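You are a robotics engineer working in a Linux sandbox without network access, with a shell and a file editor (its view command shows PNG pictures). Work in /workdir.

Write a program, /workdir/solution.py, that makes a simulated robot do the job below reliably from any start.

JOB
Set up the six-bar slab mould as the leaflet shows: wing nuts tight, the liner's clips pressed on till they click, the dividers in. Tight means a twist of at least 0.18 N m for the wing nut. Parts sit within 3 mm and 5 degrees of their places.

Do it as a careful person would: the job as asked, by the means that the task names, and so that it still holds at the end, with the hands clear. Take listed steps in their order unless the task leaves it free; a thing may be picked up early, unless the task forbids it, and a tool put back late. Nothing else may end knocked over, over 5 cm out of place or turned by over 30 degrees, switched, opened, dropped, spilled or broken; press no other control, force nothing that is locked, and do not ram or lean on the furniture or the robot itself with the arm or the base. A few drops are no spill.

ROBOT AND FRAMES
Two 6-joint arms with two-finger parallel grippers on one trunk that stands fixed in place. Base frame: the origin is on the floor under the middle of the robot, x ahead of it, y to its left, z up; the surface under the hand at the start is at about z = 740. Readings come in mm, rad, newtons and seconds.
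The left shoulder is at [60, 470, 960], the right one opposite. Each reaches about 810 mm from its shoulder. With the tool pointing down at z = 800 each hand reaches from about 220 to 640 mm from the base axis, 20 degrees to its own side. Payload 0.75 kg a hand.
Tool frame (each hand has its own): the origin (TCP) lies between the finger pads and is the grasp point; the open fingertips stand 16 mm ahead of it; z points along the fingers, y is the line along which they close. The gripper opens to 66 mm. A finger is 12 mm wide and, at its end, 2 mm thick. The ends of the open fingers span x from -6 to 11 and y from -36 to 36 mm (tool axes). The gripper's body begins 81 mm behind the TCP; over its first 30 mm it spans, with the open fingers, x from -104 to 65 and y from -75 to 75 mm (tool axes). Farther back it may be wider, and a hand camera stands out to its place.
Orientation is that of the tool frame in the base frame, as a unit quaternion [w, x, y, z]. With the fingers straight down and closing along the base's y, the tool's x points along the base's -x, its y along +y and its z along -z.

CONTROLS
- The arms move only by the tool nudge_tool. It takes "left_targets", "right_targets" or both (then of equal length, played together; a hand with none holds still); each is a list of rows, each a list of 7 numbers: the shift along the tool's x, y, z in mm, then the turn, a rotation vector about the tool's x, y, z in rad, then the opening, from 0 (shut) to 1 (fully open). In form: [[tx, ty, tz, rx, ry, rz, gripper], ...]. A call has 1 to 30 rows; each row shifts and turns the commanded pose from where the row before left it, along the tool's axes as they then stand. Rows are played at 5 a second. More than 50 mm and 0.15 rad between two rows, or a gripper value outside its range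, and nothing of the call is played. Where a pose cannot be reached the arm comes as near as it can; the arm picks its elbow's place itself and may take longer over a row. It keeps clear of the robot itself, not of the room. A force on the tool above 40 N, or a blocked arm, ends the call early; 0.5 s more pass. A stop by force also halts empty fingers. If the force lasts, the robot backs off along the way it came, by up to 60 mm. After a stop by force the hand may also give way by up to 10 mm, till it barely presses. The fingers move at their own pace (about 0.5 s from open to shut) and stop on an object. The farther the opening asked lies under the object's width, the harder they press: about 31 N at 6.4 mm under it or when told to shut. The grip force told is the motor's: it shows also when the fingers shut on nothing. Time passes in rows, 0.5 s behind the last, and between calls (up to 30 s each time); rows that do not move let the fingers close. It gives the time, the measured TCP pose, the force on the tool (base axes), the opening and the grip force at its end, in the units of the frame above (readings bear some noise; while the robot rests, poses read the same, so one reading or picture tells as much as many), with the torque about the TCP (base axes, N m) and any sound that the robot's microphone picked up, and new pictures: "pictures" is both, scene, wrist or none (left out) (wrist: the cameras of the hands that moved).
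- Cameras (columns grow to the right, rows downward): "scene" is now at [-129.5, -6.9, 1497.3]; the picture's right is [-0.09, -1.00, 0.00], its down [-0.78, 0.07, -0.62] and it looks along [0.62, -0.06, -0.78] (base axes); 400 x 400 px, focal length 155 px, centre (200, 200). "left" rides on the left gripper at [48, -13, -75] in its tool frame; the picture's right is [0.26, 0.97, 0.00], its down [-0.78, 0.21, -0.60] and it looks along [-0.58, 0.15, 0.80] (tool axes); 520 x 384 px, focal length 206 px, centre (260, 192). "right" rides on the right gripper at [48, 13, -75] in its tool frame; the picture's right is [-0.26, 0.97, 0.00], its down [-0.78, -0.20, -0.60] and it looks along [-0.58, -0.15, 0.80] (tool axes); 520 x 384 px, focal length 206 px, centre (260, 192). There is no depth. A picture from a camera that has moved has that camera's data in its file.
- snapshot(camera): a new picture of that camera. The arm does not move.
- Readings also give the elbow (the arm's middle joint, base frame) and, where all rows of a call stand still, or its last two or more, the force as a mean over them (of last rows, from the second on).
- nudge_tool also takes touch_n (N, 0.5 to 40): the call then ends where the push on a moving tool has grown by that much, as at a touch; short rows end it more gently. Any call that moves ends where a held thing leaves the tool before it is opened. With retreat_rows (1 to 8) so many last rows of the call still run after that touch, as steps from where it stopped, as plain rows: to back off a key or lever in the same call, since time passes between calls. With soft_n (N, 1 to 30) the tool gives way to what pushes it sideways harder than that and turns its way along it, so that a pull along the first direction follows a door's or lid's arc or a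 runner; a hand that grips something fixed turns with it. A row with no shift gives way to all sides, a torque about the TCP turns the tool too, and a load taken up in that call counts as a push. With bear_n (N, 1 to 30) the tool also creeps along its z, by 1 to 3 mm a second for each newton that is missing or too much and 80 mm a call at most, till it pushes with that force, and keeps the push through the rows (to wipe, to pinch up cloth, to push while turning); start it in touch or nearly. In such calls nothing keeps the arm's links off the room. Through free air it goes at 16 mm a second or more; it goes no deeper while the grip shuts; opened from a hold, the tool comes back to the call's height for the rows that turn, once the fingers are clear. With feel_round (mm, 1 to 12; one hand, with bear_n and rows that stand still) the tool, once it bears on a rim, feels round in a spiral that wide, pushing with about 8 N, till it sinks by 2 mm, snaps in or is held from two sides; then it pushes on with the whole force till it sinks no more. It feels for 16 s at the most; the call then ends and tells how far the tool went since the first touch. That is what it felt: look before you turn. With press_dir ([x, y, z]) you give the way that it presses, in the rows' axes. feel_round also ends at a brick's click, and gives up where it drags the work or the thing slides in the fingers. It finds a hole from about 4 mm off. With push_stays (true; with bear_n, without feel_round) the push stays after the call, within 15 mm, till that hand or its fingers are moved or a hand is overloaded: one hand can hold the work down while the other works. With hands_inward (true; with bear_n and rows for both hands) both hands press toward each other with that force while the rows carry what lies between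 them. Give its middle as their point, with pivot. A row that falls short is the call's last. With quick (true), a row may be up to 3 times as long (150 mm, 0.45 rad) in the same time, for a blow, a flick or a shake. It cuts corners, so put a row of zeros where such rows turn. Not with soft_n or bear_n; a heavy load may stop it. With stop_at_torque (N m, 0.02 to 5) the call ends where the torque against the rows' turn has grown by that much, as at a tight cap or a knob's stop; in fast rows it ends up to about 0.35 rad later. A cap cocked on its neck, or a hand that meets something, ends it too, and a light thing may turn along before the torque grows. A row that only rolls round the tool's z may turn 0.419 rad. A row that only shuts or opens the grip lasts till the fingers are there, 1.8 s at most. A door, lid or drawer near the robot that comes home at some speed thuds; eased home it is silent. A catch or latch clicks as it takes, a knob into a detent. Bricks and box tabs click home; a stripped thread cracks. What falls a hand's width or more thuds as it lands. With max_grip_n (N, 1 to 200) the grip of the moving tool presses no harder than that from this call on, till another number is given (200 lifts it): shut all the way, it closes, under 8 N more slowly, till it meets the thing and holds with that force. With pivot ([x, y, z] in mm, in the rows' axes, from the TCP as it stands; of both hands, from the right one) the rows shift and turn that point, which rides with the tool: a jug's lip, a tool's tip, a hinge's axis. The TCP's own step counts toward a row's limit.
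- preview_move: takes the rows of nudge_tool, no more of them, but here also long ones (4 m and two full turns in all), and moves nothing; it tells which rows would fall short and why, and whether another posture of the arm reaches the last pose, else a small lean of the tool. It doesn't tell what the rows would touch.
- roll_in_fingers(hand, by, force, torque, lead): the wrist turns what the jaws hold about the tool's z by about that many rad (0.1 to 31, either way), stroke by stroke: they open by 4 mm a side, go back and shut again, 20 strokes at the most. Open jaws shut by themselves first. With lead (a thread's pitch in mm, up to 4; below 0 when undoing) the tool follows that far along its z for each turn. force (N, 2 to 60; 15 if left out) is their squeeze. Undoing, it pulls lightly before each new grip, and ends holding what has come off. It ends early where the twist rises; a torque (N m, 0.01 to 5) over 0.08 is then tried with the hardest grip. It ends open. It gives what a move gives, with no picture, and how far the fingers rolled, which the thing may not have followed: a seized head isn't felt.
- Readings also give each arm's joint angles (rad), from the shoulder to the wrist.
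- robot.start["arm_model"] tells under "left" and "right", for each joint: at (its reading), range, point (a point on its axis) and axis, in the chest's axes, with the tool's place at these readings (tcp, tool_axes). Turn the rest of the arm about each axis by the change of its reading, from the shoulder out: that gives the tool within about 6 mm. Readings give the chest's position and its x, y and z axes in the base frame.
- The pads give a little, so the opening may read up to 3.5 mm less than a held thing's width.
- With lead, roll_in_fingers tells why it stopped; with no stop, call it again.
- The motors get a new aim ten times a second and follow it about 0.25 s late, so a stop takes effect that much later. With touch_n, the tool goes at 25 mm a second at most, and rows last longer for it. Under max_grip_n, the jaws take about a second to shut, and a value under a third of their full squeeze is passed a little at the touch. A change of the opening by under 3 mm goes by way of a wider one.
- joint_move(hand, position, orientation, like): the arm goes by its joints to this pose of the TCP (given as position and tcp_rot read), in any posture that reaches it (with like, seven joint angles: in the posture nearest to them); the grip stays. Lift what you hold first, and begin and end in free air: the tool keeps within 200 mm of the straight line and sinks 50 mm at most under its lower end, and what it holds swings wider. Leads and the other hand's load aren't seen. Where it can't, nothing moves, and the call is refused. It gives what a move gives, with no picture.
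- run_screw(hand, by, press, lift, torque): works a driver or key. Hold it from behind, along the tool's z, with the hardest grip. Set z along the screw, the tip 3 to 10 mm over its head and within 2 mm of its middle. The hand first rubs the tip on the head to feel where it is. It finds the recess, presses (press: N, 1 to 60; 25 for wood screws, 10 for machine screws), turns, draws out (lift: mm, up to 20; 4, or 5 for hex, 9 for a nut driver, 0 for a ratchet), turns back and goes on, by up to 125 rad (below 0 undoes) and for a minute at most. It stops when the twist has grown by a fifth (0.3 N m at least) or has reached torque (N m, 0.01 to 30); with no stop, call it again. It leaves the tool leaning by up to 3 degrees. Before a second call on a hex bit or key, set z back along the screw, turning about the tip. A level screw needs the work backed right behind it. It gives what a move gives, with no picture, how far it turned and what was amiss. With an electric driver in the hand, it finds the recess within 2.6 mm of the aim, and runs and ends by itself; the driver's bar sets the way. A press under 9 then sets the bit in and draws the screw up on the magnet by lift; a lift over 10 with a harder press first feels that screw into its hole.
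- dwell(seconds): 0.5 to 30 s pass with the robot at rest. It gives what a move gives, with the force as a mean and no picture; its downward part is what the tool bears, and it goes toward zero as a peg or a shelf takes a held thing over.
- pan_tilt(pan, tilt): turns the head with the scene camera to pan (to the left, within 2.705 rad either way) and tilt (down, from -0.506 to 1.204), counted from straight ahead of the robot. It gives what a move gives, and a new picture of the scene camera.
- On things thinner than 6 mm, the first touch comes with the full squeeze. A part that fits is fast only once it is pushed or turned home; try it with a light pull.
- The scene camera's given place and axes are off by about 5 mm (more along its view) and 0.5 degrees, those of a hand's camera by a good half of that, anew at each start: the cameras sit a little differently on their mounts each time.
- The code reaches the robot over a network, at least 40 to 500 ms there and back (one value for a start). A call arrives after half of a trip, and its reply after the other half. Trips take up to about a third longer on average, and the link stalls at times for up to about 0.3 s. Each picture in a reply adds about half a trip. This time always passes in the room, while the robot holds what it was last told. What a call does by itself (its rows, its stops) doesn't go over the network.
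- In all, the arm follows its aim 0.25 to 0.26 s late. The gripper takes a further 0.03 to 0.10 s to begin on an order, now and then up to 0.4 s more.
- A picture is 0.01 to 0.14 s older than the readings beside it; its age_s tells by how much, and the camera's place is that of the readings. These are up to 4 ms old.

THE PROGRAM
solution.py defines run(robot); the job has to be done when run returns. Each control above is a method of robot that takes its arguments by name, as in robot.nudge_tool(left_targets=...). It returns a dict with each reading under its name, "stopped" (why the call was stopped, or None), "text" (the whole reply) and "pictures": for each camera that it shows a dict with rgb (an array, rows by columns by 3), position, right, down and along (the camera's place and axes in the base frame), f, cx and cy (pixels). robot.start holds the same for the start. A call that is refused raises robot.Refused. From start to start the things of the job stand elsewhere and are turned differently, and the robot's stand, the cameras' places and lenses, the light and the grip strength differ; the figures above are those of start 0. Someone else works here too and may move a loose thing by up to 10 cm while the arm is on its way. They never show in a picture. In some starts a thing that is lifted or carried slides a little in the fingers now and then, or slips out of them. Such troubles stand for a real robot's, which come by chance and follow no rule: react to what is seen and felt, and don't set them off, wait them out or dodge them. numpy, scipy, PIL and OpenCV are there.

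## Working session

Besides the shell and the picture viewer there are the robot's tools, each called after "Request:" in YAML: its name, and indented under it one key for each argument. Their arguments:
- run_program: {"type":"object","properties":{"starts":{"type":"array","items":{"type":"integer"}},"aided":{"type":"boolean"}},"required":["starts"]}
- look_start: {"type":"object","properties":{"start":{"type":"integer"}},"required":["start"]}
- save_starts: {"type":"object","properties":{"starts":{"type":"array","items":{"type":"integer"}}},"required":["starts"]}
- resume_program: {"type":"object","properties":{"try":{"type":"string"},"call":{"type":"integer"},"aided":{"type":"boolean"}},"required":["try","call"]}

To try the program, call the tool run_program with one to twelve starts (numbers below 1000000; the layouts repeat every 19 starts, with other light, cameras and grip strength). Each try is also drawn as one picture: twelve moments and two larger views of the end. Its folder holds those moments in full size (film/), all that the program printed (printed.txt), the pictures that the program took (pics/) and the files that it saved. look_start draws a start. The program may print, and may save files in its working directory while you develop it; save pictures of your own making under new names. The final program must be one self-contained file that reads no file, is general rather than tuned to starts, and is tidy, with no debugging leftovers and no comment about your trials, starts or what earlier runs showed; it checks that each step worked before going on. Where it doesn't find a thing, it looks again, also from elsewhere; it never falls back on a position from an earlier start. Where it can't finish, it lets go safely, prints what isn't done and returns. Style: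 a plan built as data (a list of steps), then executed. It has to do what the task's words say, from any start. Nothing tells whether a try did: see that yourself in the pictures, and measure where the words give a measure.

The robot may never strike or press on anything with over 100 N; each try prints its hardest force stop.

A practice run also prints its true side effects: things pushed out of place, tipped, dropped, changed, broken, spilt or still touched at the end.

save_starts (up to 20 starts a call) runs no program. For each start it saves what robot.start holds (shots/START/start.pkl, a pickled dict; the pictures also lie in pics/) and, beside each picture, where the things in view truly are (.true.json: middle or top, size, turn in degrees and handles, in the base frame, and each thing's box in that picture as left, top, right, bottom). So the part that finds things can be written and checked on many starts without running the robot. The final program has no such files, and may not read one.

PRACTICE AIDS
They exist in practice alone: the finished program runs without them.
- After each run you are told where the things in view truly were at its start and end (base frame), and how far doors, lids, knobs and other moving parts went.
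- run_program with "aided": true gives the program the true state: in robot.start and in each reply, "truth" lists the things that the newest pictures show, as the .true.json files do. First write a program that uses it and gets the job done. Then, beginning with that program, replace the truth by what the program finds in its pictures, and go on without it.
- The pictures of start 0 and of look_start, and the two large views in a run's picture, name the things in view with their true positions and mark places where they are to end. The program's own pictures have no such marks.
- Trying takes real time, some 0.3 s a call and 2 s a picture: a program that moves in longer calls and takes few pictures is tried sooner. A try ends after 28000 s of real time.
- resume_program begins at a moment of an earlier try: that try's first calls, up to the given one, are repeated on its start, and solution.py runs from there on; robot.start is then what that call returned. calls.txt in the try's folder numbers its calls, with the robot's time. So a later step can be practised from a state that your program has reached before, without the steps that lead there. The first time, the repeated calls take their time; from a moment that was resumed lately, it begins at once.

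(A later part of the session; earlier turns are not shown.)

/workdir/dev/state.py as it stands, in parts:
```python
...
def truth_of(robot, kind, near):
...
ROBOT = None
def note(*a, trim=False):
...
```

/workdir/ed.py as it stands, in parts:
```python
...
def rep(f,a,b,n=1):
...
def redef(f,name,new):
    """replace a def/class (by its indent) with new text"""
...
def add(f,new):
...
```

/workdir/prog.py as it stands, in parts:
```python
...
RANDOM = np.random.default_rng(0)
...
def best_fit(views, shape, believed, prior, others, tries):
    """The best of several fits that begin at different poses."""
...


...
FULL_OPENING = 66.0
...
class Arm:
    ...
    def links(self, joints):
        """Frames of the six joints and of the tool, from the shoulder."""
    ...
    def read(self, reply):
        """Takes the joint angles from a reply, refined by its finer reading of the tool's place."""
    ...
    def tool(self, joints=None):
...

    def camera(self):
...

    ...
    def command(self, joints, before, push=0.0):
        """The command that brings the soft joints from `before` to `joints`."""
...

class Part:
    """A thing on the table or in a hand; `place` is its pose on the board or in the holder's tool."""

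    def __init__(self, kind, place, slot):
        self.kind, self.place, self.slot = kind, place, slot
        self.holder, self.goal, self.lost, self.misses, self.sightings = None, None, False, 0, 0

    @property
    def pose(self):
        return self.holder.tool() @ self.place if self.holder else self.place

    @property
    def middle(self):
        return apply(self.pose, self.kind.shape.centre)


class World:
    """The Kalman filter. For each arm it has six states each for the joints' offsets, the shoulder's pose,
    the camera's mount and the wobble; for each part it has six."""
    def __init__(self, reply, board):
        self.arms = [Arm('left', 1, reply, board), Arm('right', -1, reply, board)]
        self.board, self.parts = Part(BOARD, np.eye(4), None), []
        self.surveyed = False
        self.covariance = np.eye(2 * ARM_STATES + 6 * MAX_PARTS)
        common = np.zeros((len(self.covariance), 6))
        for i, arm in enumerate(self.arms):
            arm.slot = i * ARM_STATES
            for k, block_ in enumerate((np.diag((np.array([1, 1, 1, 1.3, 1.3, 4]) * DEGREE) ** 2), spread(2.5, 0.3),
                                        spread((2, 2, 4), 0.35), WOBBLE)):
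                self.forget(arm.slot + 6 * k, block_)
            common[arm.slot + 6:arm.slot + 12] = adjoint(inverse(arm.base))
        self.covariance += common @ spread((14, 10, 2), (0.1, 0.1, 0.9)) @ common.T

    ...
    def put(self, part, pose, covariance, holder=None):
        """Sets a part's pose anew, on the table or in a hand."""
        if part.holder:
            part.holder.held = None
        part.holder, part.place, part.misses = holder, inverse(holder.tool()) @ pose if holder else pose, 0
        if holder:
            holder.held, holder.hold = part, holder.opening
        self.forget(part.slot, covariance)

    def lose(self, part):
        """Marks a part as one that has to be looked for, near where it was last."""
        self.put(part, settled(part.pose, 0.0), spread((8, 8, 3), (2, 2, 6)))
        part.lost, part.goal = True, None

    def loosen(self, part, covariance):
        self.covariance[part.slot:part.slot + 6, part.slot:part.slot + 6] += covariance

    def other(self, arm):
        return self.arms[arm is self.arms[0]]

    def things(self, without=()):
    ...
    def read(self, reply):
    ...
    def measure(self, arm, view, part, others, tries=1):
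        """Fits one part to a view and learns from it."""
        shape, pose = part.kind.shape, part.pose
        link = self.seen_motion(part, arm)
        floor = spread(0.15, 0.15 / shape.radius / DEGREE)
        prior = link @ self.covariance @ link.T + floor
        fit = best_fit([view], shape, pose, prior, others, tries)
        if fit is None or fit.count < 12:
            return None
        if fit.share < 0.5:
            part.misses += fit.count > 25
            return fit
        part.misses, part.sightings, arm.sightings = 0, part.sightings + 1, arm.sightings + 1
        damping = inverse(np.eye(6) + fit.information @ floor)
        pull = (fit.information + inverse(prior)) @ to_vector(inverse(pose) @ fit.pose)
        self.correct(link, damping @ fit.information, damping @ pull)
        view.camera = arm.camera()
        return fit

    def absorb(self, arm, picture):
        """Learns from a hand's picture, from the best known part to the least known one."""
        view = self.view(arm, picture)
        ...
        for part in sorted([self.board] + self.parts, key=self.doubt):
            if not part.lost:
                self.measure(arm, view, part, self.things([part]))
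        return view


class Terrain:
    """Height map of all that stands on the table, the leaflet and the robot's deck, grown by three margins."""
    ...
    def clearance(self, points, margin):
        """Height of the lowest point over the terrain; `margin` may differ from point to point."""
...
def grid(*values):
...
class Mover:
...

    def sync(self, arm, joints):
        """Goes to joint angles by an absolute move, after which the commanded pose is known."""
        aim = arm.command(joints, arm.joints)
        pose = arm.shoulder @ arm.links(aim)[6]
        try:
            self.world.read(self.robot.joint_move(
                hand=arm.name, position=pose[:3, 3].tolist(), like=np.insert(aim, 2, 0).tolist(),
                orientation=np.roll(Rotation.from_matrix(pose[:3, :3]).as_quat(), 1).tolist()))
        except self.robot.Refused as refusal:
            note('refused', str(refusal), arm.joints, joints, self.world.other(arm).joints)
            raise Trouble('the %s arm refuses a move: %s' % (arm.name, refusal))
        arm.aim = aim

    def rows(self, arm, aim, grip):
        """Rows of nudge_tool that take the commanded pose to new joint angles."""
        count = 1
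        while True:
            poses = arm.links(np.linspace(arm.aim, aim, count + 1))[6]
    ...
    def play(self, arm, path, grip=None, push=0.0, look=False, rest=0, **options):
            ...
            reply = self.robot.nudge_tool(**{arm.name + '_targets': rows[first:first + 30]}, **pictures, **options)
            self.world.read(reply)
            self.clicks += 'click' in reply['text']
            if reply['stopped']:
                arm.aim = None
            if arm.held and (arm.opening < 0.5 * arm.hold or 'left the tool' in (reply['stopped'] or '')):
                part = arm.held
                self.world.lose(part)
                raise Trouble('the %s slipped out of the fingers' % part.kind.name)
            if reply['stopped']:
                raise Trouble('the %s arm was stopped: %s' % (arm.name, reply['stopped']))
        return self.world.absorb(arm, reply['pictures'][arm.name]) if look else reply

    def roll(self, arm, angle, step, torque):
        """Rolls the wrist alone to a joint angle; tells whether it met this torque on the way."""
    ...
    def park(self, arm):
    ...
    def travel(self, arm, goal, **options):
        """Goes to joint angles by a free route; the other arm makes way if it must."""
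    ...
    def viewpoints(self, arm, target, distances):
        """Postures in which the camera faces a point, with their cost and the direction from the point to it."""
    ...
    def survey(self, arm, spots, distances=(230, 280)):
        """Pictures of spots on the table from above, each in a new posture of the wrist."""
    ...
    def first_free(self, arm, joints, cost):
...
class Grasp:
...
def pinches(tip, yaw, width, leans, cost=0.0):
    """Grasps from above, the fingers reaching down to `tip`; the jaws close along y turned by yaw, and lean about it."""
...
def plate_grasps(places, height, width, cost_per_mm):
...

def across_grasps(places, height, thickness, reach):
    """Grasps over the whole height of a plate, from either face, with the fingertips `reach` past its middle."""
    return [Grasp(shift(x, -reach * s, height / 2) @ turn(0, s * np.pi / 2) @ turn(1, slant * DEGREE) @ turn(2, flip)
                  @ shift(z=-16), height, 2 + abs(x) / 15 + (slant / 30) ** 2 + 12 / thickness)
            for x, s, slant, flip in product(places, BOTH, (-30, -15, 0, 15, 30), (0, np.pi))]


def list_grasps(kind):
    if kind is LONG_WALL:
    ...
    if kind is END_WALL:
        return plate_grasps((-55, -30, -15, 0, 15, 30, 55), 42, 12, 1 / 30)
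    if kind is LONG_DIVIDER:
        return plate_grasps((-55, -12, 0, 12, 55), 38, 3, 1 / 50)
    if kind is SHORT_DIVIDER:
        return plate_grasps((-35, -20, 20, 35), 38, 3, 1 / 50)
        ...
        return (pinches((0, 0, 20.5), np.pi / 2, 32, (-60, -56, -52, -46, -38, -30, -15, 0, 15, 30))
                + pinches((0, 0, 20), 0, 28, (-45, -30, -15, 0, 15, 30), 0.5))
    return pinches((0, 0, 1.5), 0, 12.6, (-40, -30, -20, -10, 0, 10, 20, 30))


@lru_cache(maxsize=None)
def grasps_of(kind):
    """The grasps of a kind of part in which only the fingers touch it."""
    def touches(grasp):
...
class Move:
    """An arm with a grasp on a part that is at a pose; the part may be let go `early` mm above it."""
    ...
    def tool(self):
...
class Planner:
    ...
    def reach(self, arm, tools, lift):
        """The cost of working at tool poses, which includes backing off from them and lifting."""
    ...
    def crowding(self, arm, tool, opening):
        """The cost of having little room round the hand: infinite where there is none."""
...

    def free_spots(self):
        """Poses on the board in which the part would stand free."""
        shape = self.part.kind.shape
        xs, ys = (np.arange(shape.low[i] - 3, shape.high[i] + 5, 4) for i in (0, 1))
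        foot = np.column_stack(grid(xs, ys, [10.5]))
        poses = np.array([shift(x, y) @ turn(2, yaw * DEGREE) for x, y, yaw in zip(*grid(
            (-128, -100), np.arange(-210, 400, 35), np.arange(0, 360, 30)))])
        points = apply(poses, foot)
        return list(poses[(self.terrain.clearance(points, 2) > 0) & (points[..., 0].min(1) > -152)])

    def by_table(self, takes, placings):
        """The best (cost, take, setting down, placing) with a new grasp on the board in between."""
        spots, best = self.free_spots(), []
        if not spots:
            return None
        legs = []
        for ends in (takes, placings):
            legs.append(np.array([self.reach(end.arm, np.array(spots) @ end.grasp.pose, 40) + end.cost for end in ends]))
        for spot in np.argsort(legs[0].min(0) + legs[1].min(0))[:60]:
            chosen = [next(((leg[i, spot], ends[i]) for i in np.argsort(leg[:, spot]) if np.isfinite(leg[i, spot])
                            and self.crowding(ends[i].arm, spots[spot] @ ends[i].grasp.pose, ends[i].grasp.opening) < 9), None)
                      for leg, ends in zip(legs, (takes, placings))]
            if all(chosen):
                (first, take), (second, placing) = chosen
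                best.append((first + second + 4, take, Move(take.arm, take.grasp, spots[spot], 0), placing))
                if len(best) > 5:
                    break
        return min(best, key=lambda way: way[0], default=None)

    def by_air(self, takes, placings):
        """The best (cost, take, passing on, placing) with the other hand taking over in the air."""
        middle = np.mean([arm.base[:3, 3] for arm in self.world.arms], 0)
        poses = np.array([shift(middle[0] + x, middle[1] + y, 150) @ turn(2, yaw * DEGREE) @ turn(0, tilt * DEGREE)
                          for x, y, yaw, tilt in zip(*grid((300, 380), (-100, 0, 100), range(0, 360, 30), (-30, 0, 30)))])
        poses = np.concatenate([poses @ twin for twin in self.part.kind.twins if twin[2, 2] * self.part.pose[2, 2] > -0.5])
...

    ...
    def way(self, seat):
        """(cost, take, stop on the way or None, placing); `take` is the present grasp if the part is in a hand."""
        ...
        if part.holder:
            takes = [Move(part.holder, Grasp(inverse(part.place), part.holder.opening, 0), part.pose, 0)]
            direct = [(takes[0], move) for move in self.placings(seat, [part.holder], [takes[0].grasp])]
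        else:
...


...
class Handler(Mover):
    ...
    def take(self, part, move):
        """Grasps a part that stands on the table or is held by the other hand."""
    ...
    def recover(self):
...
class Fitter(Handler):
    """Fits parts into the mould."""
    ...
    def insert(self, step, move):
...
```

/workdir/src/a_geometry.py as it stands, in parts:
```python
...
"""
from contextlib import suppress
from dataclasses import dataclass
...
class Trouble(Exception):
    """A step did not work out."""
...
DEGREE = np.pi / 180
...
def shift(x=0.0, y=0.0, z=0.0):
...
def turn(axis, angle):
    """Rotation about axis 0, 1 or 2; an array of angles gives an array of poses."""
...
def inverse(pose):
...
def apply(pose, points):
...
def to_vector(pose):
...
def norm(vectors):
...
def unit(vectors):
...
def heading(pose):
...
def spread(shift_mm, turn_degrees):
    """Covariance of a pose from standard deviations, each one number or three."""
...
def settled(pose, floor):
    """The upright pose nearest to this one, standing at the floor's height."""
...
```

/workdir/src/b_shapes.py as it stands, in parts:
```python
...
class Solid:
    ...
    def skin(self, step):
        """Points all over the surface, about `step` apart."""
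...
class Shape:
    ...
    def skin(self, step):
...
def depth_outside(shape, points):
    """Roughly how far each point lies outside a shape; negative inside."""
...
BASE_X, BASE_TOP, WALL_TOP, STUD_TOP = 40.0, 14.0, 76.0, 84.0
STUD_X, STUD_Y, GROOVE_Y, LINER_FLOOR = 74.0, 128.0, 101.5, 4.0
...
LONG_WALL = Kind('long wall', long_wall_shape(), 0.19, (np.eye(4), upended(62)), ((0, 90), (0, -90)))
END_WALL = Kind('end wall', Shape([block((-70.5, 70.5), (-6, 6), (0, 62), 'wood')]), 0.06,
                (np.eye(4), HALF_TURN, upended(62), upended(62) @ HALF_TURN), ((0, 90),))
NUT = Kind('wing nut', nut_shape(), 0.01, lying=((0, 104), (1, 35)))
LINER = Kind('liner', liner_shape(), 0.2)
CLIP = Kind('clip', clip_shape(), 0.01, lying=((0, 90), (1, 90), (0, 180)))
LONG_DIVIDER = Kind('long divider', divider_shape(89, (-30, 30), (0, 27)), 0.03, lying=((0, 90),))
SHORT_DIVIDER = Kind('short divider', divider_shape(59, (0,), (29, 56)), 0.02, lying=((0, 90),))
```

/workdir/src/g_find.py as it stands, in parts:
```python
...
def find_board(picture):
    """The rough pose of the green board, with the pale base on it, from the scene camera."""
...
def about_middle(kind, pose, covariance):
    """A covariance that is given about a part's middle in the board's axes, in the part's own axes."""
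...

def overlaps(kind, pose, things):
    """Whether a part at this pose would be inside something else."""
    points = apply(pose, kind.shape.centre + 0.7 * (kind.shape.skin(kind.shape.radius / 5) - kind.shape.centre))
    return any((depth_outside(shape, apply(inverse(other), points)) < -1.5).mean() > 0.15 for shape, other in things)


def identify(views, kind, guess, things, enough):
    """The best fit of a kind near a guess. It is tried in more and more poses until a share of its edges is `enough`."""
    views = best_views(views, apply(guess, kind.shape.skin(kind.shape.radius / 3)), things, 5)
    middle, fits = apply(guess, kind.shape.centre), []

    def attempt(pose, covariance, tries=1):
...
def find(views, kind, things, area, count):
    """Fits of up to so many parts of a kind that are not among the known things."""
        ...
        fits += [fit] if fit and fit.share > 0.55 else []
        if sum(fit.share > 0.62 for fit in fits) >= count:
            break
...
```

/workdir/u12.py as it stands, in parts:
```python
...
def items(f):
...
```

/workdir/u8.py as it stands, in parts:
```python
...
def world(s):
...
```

```bash
cd /workdir && python3 - <<'E'
from ed import *
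# ---- finder
redef('g_','overlaps','''
def overlaps(kind, pose, things):
    """Whether a part at this pose would be inside something else."""
    points = apply(pose, kind.shape.centre + 0.7 * (kind.shape.skin(kind.shape.radius / 5) - kind.shape.centre))
    for shape, other in things:
        local = apply(inverse(other), points)
        inside = norm(local - shape.centre) < 0.8 * shape.radius if shape.radius < 40 else depth_outside(shape, local) < -1.5
        if inside.mean() > 0.15:
            return True
    return False
''')
rep('g_',"if sum(fit.share > 0.62 for fit in fits) >= count:","if sum(fit.share > (0.7 if kind is NUT else 0.57) for fit in fits) >= count:")
add('g_','''

STOCK = {LONG_WALL: 2, END_WALL: 2, LINER: 1, LONG_DIVIDER: 1, SHORT_DIVIDER: 2, CLIP: 4, NUT: 4}  # the large ones first
WORK_AREA = np.array([(-200, 240), (-540, 580)])
SURVEY_SPOTS = np.array([(30, 20), (0, 80), (-120, 40), (-120, 200), (-120, 340), (-100, 460), (0, 330), (80, 460),
                         (130, 330), (90, 190)])  # of the left hand; those of the right one are mirrored


class Finder(Mover):
    """Looks for parts."""

    def discover(self, views, kind, area):
        """Notes the parts of a kind that the views show in an area and that are not known yet."""
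        wanted = STOCK[kind] - sum(part.kind is kind for part in self.world.parts)
        fits = find(views, kind, self.world.things(), area, wanted) if wanted else []
        for fit in fits:
            note('found', kind.name, fit.share * 100, apply(fit.pose, kind.shape.centre), np.degrees(np.arccos(fit.pose[2, 2])))
            self.world.add(kind, fit.pose, about_middle(kind, fit.pose, spread(1.5, 3 if kind.small else 1)))
        return fits

    def explore(self):
        """Looks over the whole table with both hands; a second time it does so from other places."""
        views = []
        for arm in self.world.arms:
            self.park(self.world.other(arm))
            spots = SURVEY_SPOTS + RANDOM.uniform(-50, 50, SURVEY_SPOTS.shape) * self.world.surveyed
            views += self.survey(arm, spots * (1, arm.side))
        if min(arm.sightings for arm in self.world.arms) < 3:
            raise Trouble('the hand cameras do not find the board')
        for kind in STOCK:
            self.discover(views, kind, WORK_AREA)
        self.world.surveyed = True

    def circle(self, target, distances, slant, count):
        """Pictures of a point from different sides, by the free hand that gets there best."""
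        def ease(arm):
            return np.sort(np.r_[self.viewpoints(arm, target, distances)[1], np.full(100, 20)])[:100].mean()
        arm, terrain = min((arm for arm in self.world.arms if not arm.held), key=ease), Terrain(self.world)
        views = []
        for _ in range(count):
            joints, cost, directions = self.viewpoints(arm, target, distances)
            cost += (np.arccos(directions[:, 2]) / DEGREE - slant) ** 2 / 300
            cost += 5 * (terrain.clearance(target + directions[:, None] * np.arange(30, 140, 6)[:, None], 1) < 0)
            for view in views:
                cost += 5 * np.exp(-(norm(directions - unit(view.camera[:3, 3] - target)) / (slant * DEGREE)) ** 2)
            views.append(self.travel(arm, self.first_free(arm, joints, cost), grip=FULL_OPENING, look=True))
        return views

    def seek(self, kind, place):
        """Looks for a part round the place where it was last."""
        target = np.r_[np.clip(place[:2], *WORK_AREA.T), 20]
        area = np.clip(target[:2, None] + (-170, 170), WORK_AREA[:, :1], WORK_AREA[:, 1:])
        views = self.circle(target, (240, 300), 25, 4)
        self.discover(views, kind, area)

    def inspect(self, part):
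        """Makes sure from close by how a small part lies."""
        views = self.circle(part.middle, (140, 180), 40, 2)
        fit = identify(views, part.kind, part.pose, self.world.things([part]), 0.88)
        note('inspect', fit and (fit.share * 100, apply(fit.pose, part.kind.shape.centre).round(), (heading(fit.pose) / DEGREE).round(), np.degrees(np.arccos(fit.pose[2, 2])).round()), truth_of(ROBOT, part.kind, part.middle))
        if fit is None or fit.share < 0.55:
            self.world.lose(part)
            raise Trouble('the %s is not where it was' % part.kind.name)
        self.world.put(part, fit.pose, about_middle(part.kind, fit.pose, spread(1.5, 3)))
        part.inspected = True
''')
# ---- world
redef('e_','Part','''
class Part:
    """A thing on the table or in a hand; `place` is its pose on the board or in the holder's tool,
    `goal` its pose on the base, and `slack` the covariance of a jump that it may make at any time."""

    def __init__(self, kind, place, slot):
        self.kind, self.place, self.slot = kind, place, slot
        self.holder, self.goal, self.slack = None, None, None
        self.inspected, self.seated, self.misses, self.sightings = False, False, 0, 0

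    @property
    def pose(self):
        return self.holder.tool() @ self.place if self.holder else self.place

    @property
    def middle(self):
        return apply(self.pose, self.kind.shape.centre)
''')
rep('e_',"        self.surveyed = False\n","        self.surveyed, self.missing = False, []\n")
rep('e_',"""        part.holder, part.place, part.misses = holder, inverse(holder.tool()) @ pose if holder else pose, 0
""","""        part.holder, part.place = holder, inverse(holder.tool()) @ pose if holder else pose
        part.misses, part.slack = 0, None
""")
redef('e_','lose','''
    def lose(self, part):
        """Forgets a part; it has to be looked for near where it was last."""
        self.put(part, part.pose, np.eye(6))
        self.parts.remove(part)
        self.missing.append(part)
        part.seated = False
''')
rep('e_',"""        if fit is None or fit.count < 12:
            return None
""","""        for growth, enough in ((1, 0.8), (9, 0.55)):
            if part.slack is not None and fit and fit.count >= 12 and fit.share < enough:
                wide = best_fit([view], shape, pose, prior + growth * part.slack, others, 6)
                if wide and wide.count > 0.6 * fit.count and wide.share > max(0.55, fit.share + 0.1):
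                    note('jump', part.kind.name, fit.share * 100, wide.share * 100, to_vector(inverse(pose) @ wide.pose))
                    self.loosen(part, growth * part.slack)
                    fit, prior = wide, prior + growth * part.slack
        if fit is None or fit.count < 12:
            return None
""")
rep('e_',"""            if not part.lost:
                self.measure(arm, view, part, self.things([part]))
""","""            self.measure(arm, view, part, self.things([part]))
""")
rep('e_',"""    def other(self, arm):""","""    def jolt(self):
        \"\"\"Allows for the loose board having been pushed a little.\"\"\"
        self.covariance += self.common @ spread((1, 1, 0), (0, 0, 0.1)) @ self.common.T

    def other(self, arm):""")
rep('e_',"common = np.zeros((len(self.covariance), 6))","self.common = np.zeros((len(self.covariance), 6))  # how a motion of the board shows in the states")
rep('e_',"            common[arm.slot + 6","            self.common[arm.slot + 6")
rep('e_',"self.covariance += common @ spread((14, 10, 2), (0.1, 0.1, 0.9)) @ common.T","self.covariance += self.common @ spread((14, 10, 2), (0.1, 0.1, 0.9)) @ self.common.T")
# ---- moves
rep('f_',"""            self.world.read(reply)
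            self.clicks += 'click' in reply['text']
            if reply['stopped']:
                arm.aim = None
            if arm.held and (arm.opening < 0.5 * arm.hold or 'left the tool' in (reply['stopped'] or '')):
                part = arm.held
                self.world.lose(part)
                raise Trouble('the %s slipped out of the fingers' % part.kind.name)
            if reply['stopped']:
""","""            self.take_in(arm, reply)
            if reply['stopped']:
""")
rep('f_',"""    def sync(self, arm, joints):""","""    def take_in(self, mover, reply):
        \"\"\"Reads the reply to an arm's move, and notices what has left a hand.\"\"\"
        self.world.read(reply)
        self.clicks += 'click' in reply['text']
        if reply['stopped']:
            mover.aim = None
        for arm in self.world.arms:
            part = arm.held
            if part and arm.opening < 0.5 * arm.hold:
                self.world.lose(part)
                raise Trouble('the %s slipped out of the fingers' % part.kind.name)

    def sync(self, arm, joints):""")
redef('f_','sync','''
    def sync(self, arm, joints):
        """Goes to joint angles by an absolute move, after which the commanded pose is known."""
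        aim = arm.command(joints, arm.joints)
        pose = arm.shoulder @ arm.links(aim)[6]
        try:
            reply = self.robot.joint_move(
                hand=arm.name, position=pose[:3, 3].tolist(), like=np.insert(aim, 2, 0).tolist(),
                orientation=np.roll(Rotation.from_matrix(pose[:3, :3]).as_quat(), 1).tolist())
        except self.robot.Refused as refusal:
            note('refused', str(refusal), arm.joints, joints, self.world.other(arm).joints)
            raise Trouble('the %s arm refuses a move: %s' % (arm.name, refusal))
        arm.aim = aim
        self.take_in(arm, reply)
        if reply['stopped']:
            raise Trouble('the %s arm was stopped: %s' % (arm.name, reply['stopped']))
''')
rep('f_',"""        self.world.read(reply)
        arm.aim = None if reply['stopped'] else np.r_[arm.aim[:5], angle]
""","""        arm.aim = np.r_[arm.aim[:5], angle]
        self.take_in(arm, reply)
""")
# ---- planner: carry-only grasps
rep('h_',"""def list_grasps(kind):""",'''def round_grasps(centre, yaw, width, cost):
    """Grasps for carrying only, from all round the line along which the jaws close: y, turned by yaw."""
    return [Grasp(shift(*centre) @ turn(2, yaw + flip) @ turn(1, angle * DEGREE) @ shift(z=past - 16), width, cost + 6 / past, False)
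            for angle, flip, past in product(range(0, 360, 10), (0, np.pi), (2.5, 4.5, 7))]


def list_grasps(kind):''')
rep('h_',"""        return plate_grasps((-55, -30, -15, 0, 15, 30, 55), 42, 12, 1 / 30)
""","""        return plate_grasps((-55, -30, -15, 0, 15, 30, 55), 42, 12, 1 / 30) + across_grasps((-35, 0, 35), 62, 12, 4, False)
""")
rep('h_',"3, 1 / 50)\n    if kind is SHORT","3, 1 / 50) + across_grasps((-55, 0, 55), 56, 3, 1, False)\n    if kind is SHORT")
rep('h_',"3, 1 / 50)\n    if kind is LINER","3, 1 / 50) + across_grasps((-30, 30), 56, 3, 1, False)\n    if kind is LINER")
rep('h_',"def across_grasps(places, height, thickness, reach):","def across_grasps(places, height, thickness, reach, firm=True):")
rep('h_',"+ 12 / thickness)","+ 12 / thickness, firm)")
rep('h_',"""(-45, -30, -15, 0, 15, 30), 0.5))
    return pinches((0, 0, 1.5), 0, 12.6, (-40, -30, -20, -10, 0, 10, 20, 30))
""","""(-45, -30, -15, 0, 15, 30), 0.5)
                + round_grasps((0, 0, 21), np.pi / 2, 32, 2) + round_grasps((0, 0, 21), 0, 28, 2))
    wings = [Grasp(grasp.pose, grasp.width, grasp.cost, False)
             for s in BOTH for grasp in pinches((s * 13, 0, 9.5), 0, 2.6, range(-45, 46, 15), 2)]
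    return (pinches((0, 0, 1.5), 0, 12.6, (-40, -30, -20, -10, 0, 10, 20, 30)) + wings
            + round_grasps((0, 0, 12.5), np.pi / 2, 35, 2))
""")
redef('h_','free_spots','''
    def free_spots(self):
        """Poses on the board in which the part would stand free, or from which a small part would tip upright."""
        kind = self.part.kind
        xs, ys = (np.arange(kind.shape.low[i] - 3, kind.shape.high[i] + 5, 4) for i in (0, 1))
        foot = np.column_stack(grid(xs, ys, [10.5]))
        poses = np.array([shift(x, y) @ turn(2, yaw * DEGREE) for x, y, yaw in zip(*grid(
            (-128, -100), np.arange(-210, 400, 35), np.arange(0, 360, 30)))])
        points = apply(poses, foot)
        poses = poses[(self.terrain.clearance(points, 2) > 0) & (points[..., 0].min(1) > -152)]
        tips = turn(0, np.array((0, -14, 14, -26, 26) if kind.small and self.part.pose[2, 2] < 0.5 else (0,)) * DEGREE)
        tips[:, 2, 3] = -apply(tips, kind.shape.points)[..., 2].min(1)
        return (poses[:, None] @ tips).reshape(-1, 4, 4)
''')
redef('h_','by_table','''
    def by_table(self, takes, placings):
        """The best (cost, take, setting down, placing) with a new grasp on the board in between."""
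        spots, best = self.free_spots(), []
        upright = np.array([settled(spot, 0) for spot in spots]).reshape(-1, 4, 4)
        legs = []
        for ends, poses in ((takes, spots), (placings, upright)):
            costs = np.array([self.reach(end.arm, poses @ end.grasp.pose, 40) + end.cost for end in ends])
            for end, cost in zip(ends, costs):
                lowest = apply(poses @ end.grasp.pose, end.arm.shape(end.grasp.opening).points)[..., 2].min(1)
                cost += np.where(lowest > 0, 20 * (1 - poses[:, 2, 2]), np.inf)
            legs.append((ends, poses, costs))
        for spot in np.argsort(sum(costs.min(0) for _, _, costs in legs))[:60]:
            chosen = [next(((costs[i, spot], ends[i]) for i in np.argsort(costs[:, spot])[:12] if np.isfinite(costs[i, spot])
                            and self.crowding(ends[i].arm, poses[spot] @ ends[i].grasp.pose, ends[i].grasp.opening) < 9), None)
                      for ends, poses, costs in legs]
            if all(chosen):
                (first, take), (second, placing) = chosen
                best.append((first + second + 4, take, Move(take.arm, take.grasp, spots[spot], 0), placing))
                if len(best) > 5:
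                    break
        return min(best, key=lambda way: way[0], default=None)
''')
rep('h_',"""            takes = [Move(part.holder, Grasp(inverse(part.place), part.holder.opening, 0), part.pose, 0)]
""","""            takes = [Move(part.holder, Grasp(inverse(part.place), part.holder.opening, 0, part.holder.grasp.firm), part.pose, 0)]
""")
rep('h_',"(-30, 0, 30)))])","(-50, -30, 0, 30, 50)))])")
E
cat > src/j_job.py <<'E'


# ---------------------------------------------------------------- the job

@dataclass(eq=False)
class Step:
    """Something to do. For a part it tells the place on the base: x, y, z and turn; see Seat for `entry` and `early`."""
    name: str
    action: callable
    kind: Kind = None
    place: tuple = None
    entry: float = 0.0
    early: float = 0.0
    guide: Kind = None  # the seated part that it goes into, if that has play on the base


FAR, NEAR, LEFT, RIGHT = 1, -1, 1, -1
CORNERS = {'near left': (NEAR, LEFT), 'near right': (NEAR, RIGHT), 'far left': (FAR, LEFT), 'far right': (FAR, RIGHT)}
CLIP_X, CLIP_Y, DIVIDER_FOOT = 71.5, 62.0, BASE_TOP + LINER_FLOOR
ATTEMPTS = 7

PLAN = [
    Step('find the parts', Fitter.find_parts),
    Step('put on the far long wall', Fitter.insert, LONG_WALL, (FAR * STUD_X, 0, BASE_TOP, 90), 70, 55),
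    Step('put on the near long wall', Fitter.insert, LONG_WALL, (NEAR * STUD_X, 0, BASE_TOP, -90), 70, 55),
    Step('put in the right end wall', Fitter.insert, END_WALL, (0, RIGHT * GROOVE_Y, BASE_TOP, 0), 62, 30),
    Step('put in the left end wall', Fitter.insert, END_WALL, (0, LEFT * GROOVE_Y, BASE_TOP, 0), 62, 30),
    *[Step('%s the %s wing nut' % (verb, corner), action, NUT, (x * STUD_X, y * STUD_Y, WALL_TOP, None), 8, 7)
      for corner, (x, y) in CORNERS.items() for verb, action in (('start', Fitter.start_nut), ('tighten', Fitter.tighten))],
    Step('put in the liner', Fitter.insert, LINER, (0, 0, BASE_TOP, 90), 62, 35),
    *[Step('press on the %s clip' % corner, Fitter.snap_on, CLIP, (x * CLIP_X, y * CLIP_Y, WALL_TOP - 18, 90), 18)
      for corner, (x, y) in reversed(CORNERS.items())],
    Step('put in the long divider', Fitter.insert, LONG_DIVIDER, (0, 0, DIVIDER_FOOT, 90), 58, 20, LINER),
    Step('put in the left short divider', Fitter.insert, SHORT_DIVIDER, (0, LEFT * 30, DIVIDER_FOOT, 0), 58, 20, LONG_DIVIDER),
    Step('put in the right short divider', Fitter.insert, SHORT_DIVIDER, (0, RIGHT * 30, DIVIDER_FOOT, 0), 58, 20, LONG_DIVIDER),
    Step('check the mould', Fitter.review),
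]


def run(robot):
    fitter = Fitter(robot, World(robot.start, find_board(robot.start['pictures']['scene'])))
    results, attempts = {}, Counter()

    def undone():
        return [step for step in PLAN if step not in results or results[step] and not results[step].seated]

    while undone() and attempts[undone()[0]] < ATTEMPTS:
        step = undone()[0]
        attempts[step] += 1
        try:
            results[step] = step.action(fitter, step)
        except (Trouble, robot.Refused) as trouble:
            print('%s: %s' % (step.name, trouble))
            fitter.recover()
    fitter.stand_back()
    print('Not done: %s.' % ', '.join(step.name for step in undone()) if undone() else 'The mould is set up.')
E
sed -i 's/^from contextlib import suppress/from collections import Counter\nfrom contextlib import suppress/' src/a_geometry.py
```

```text
(no output)
```

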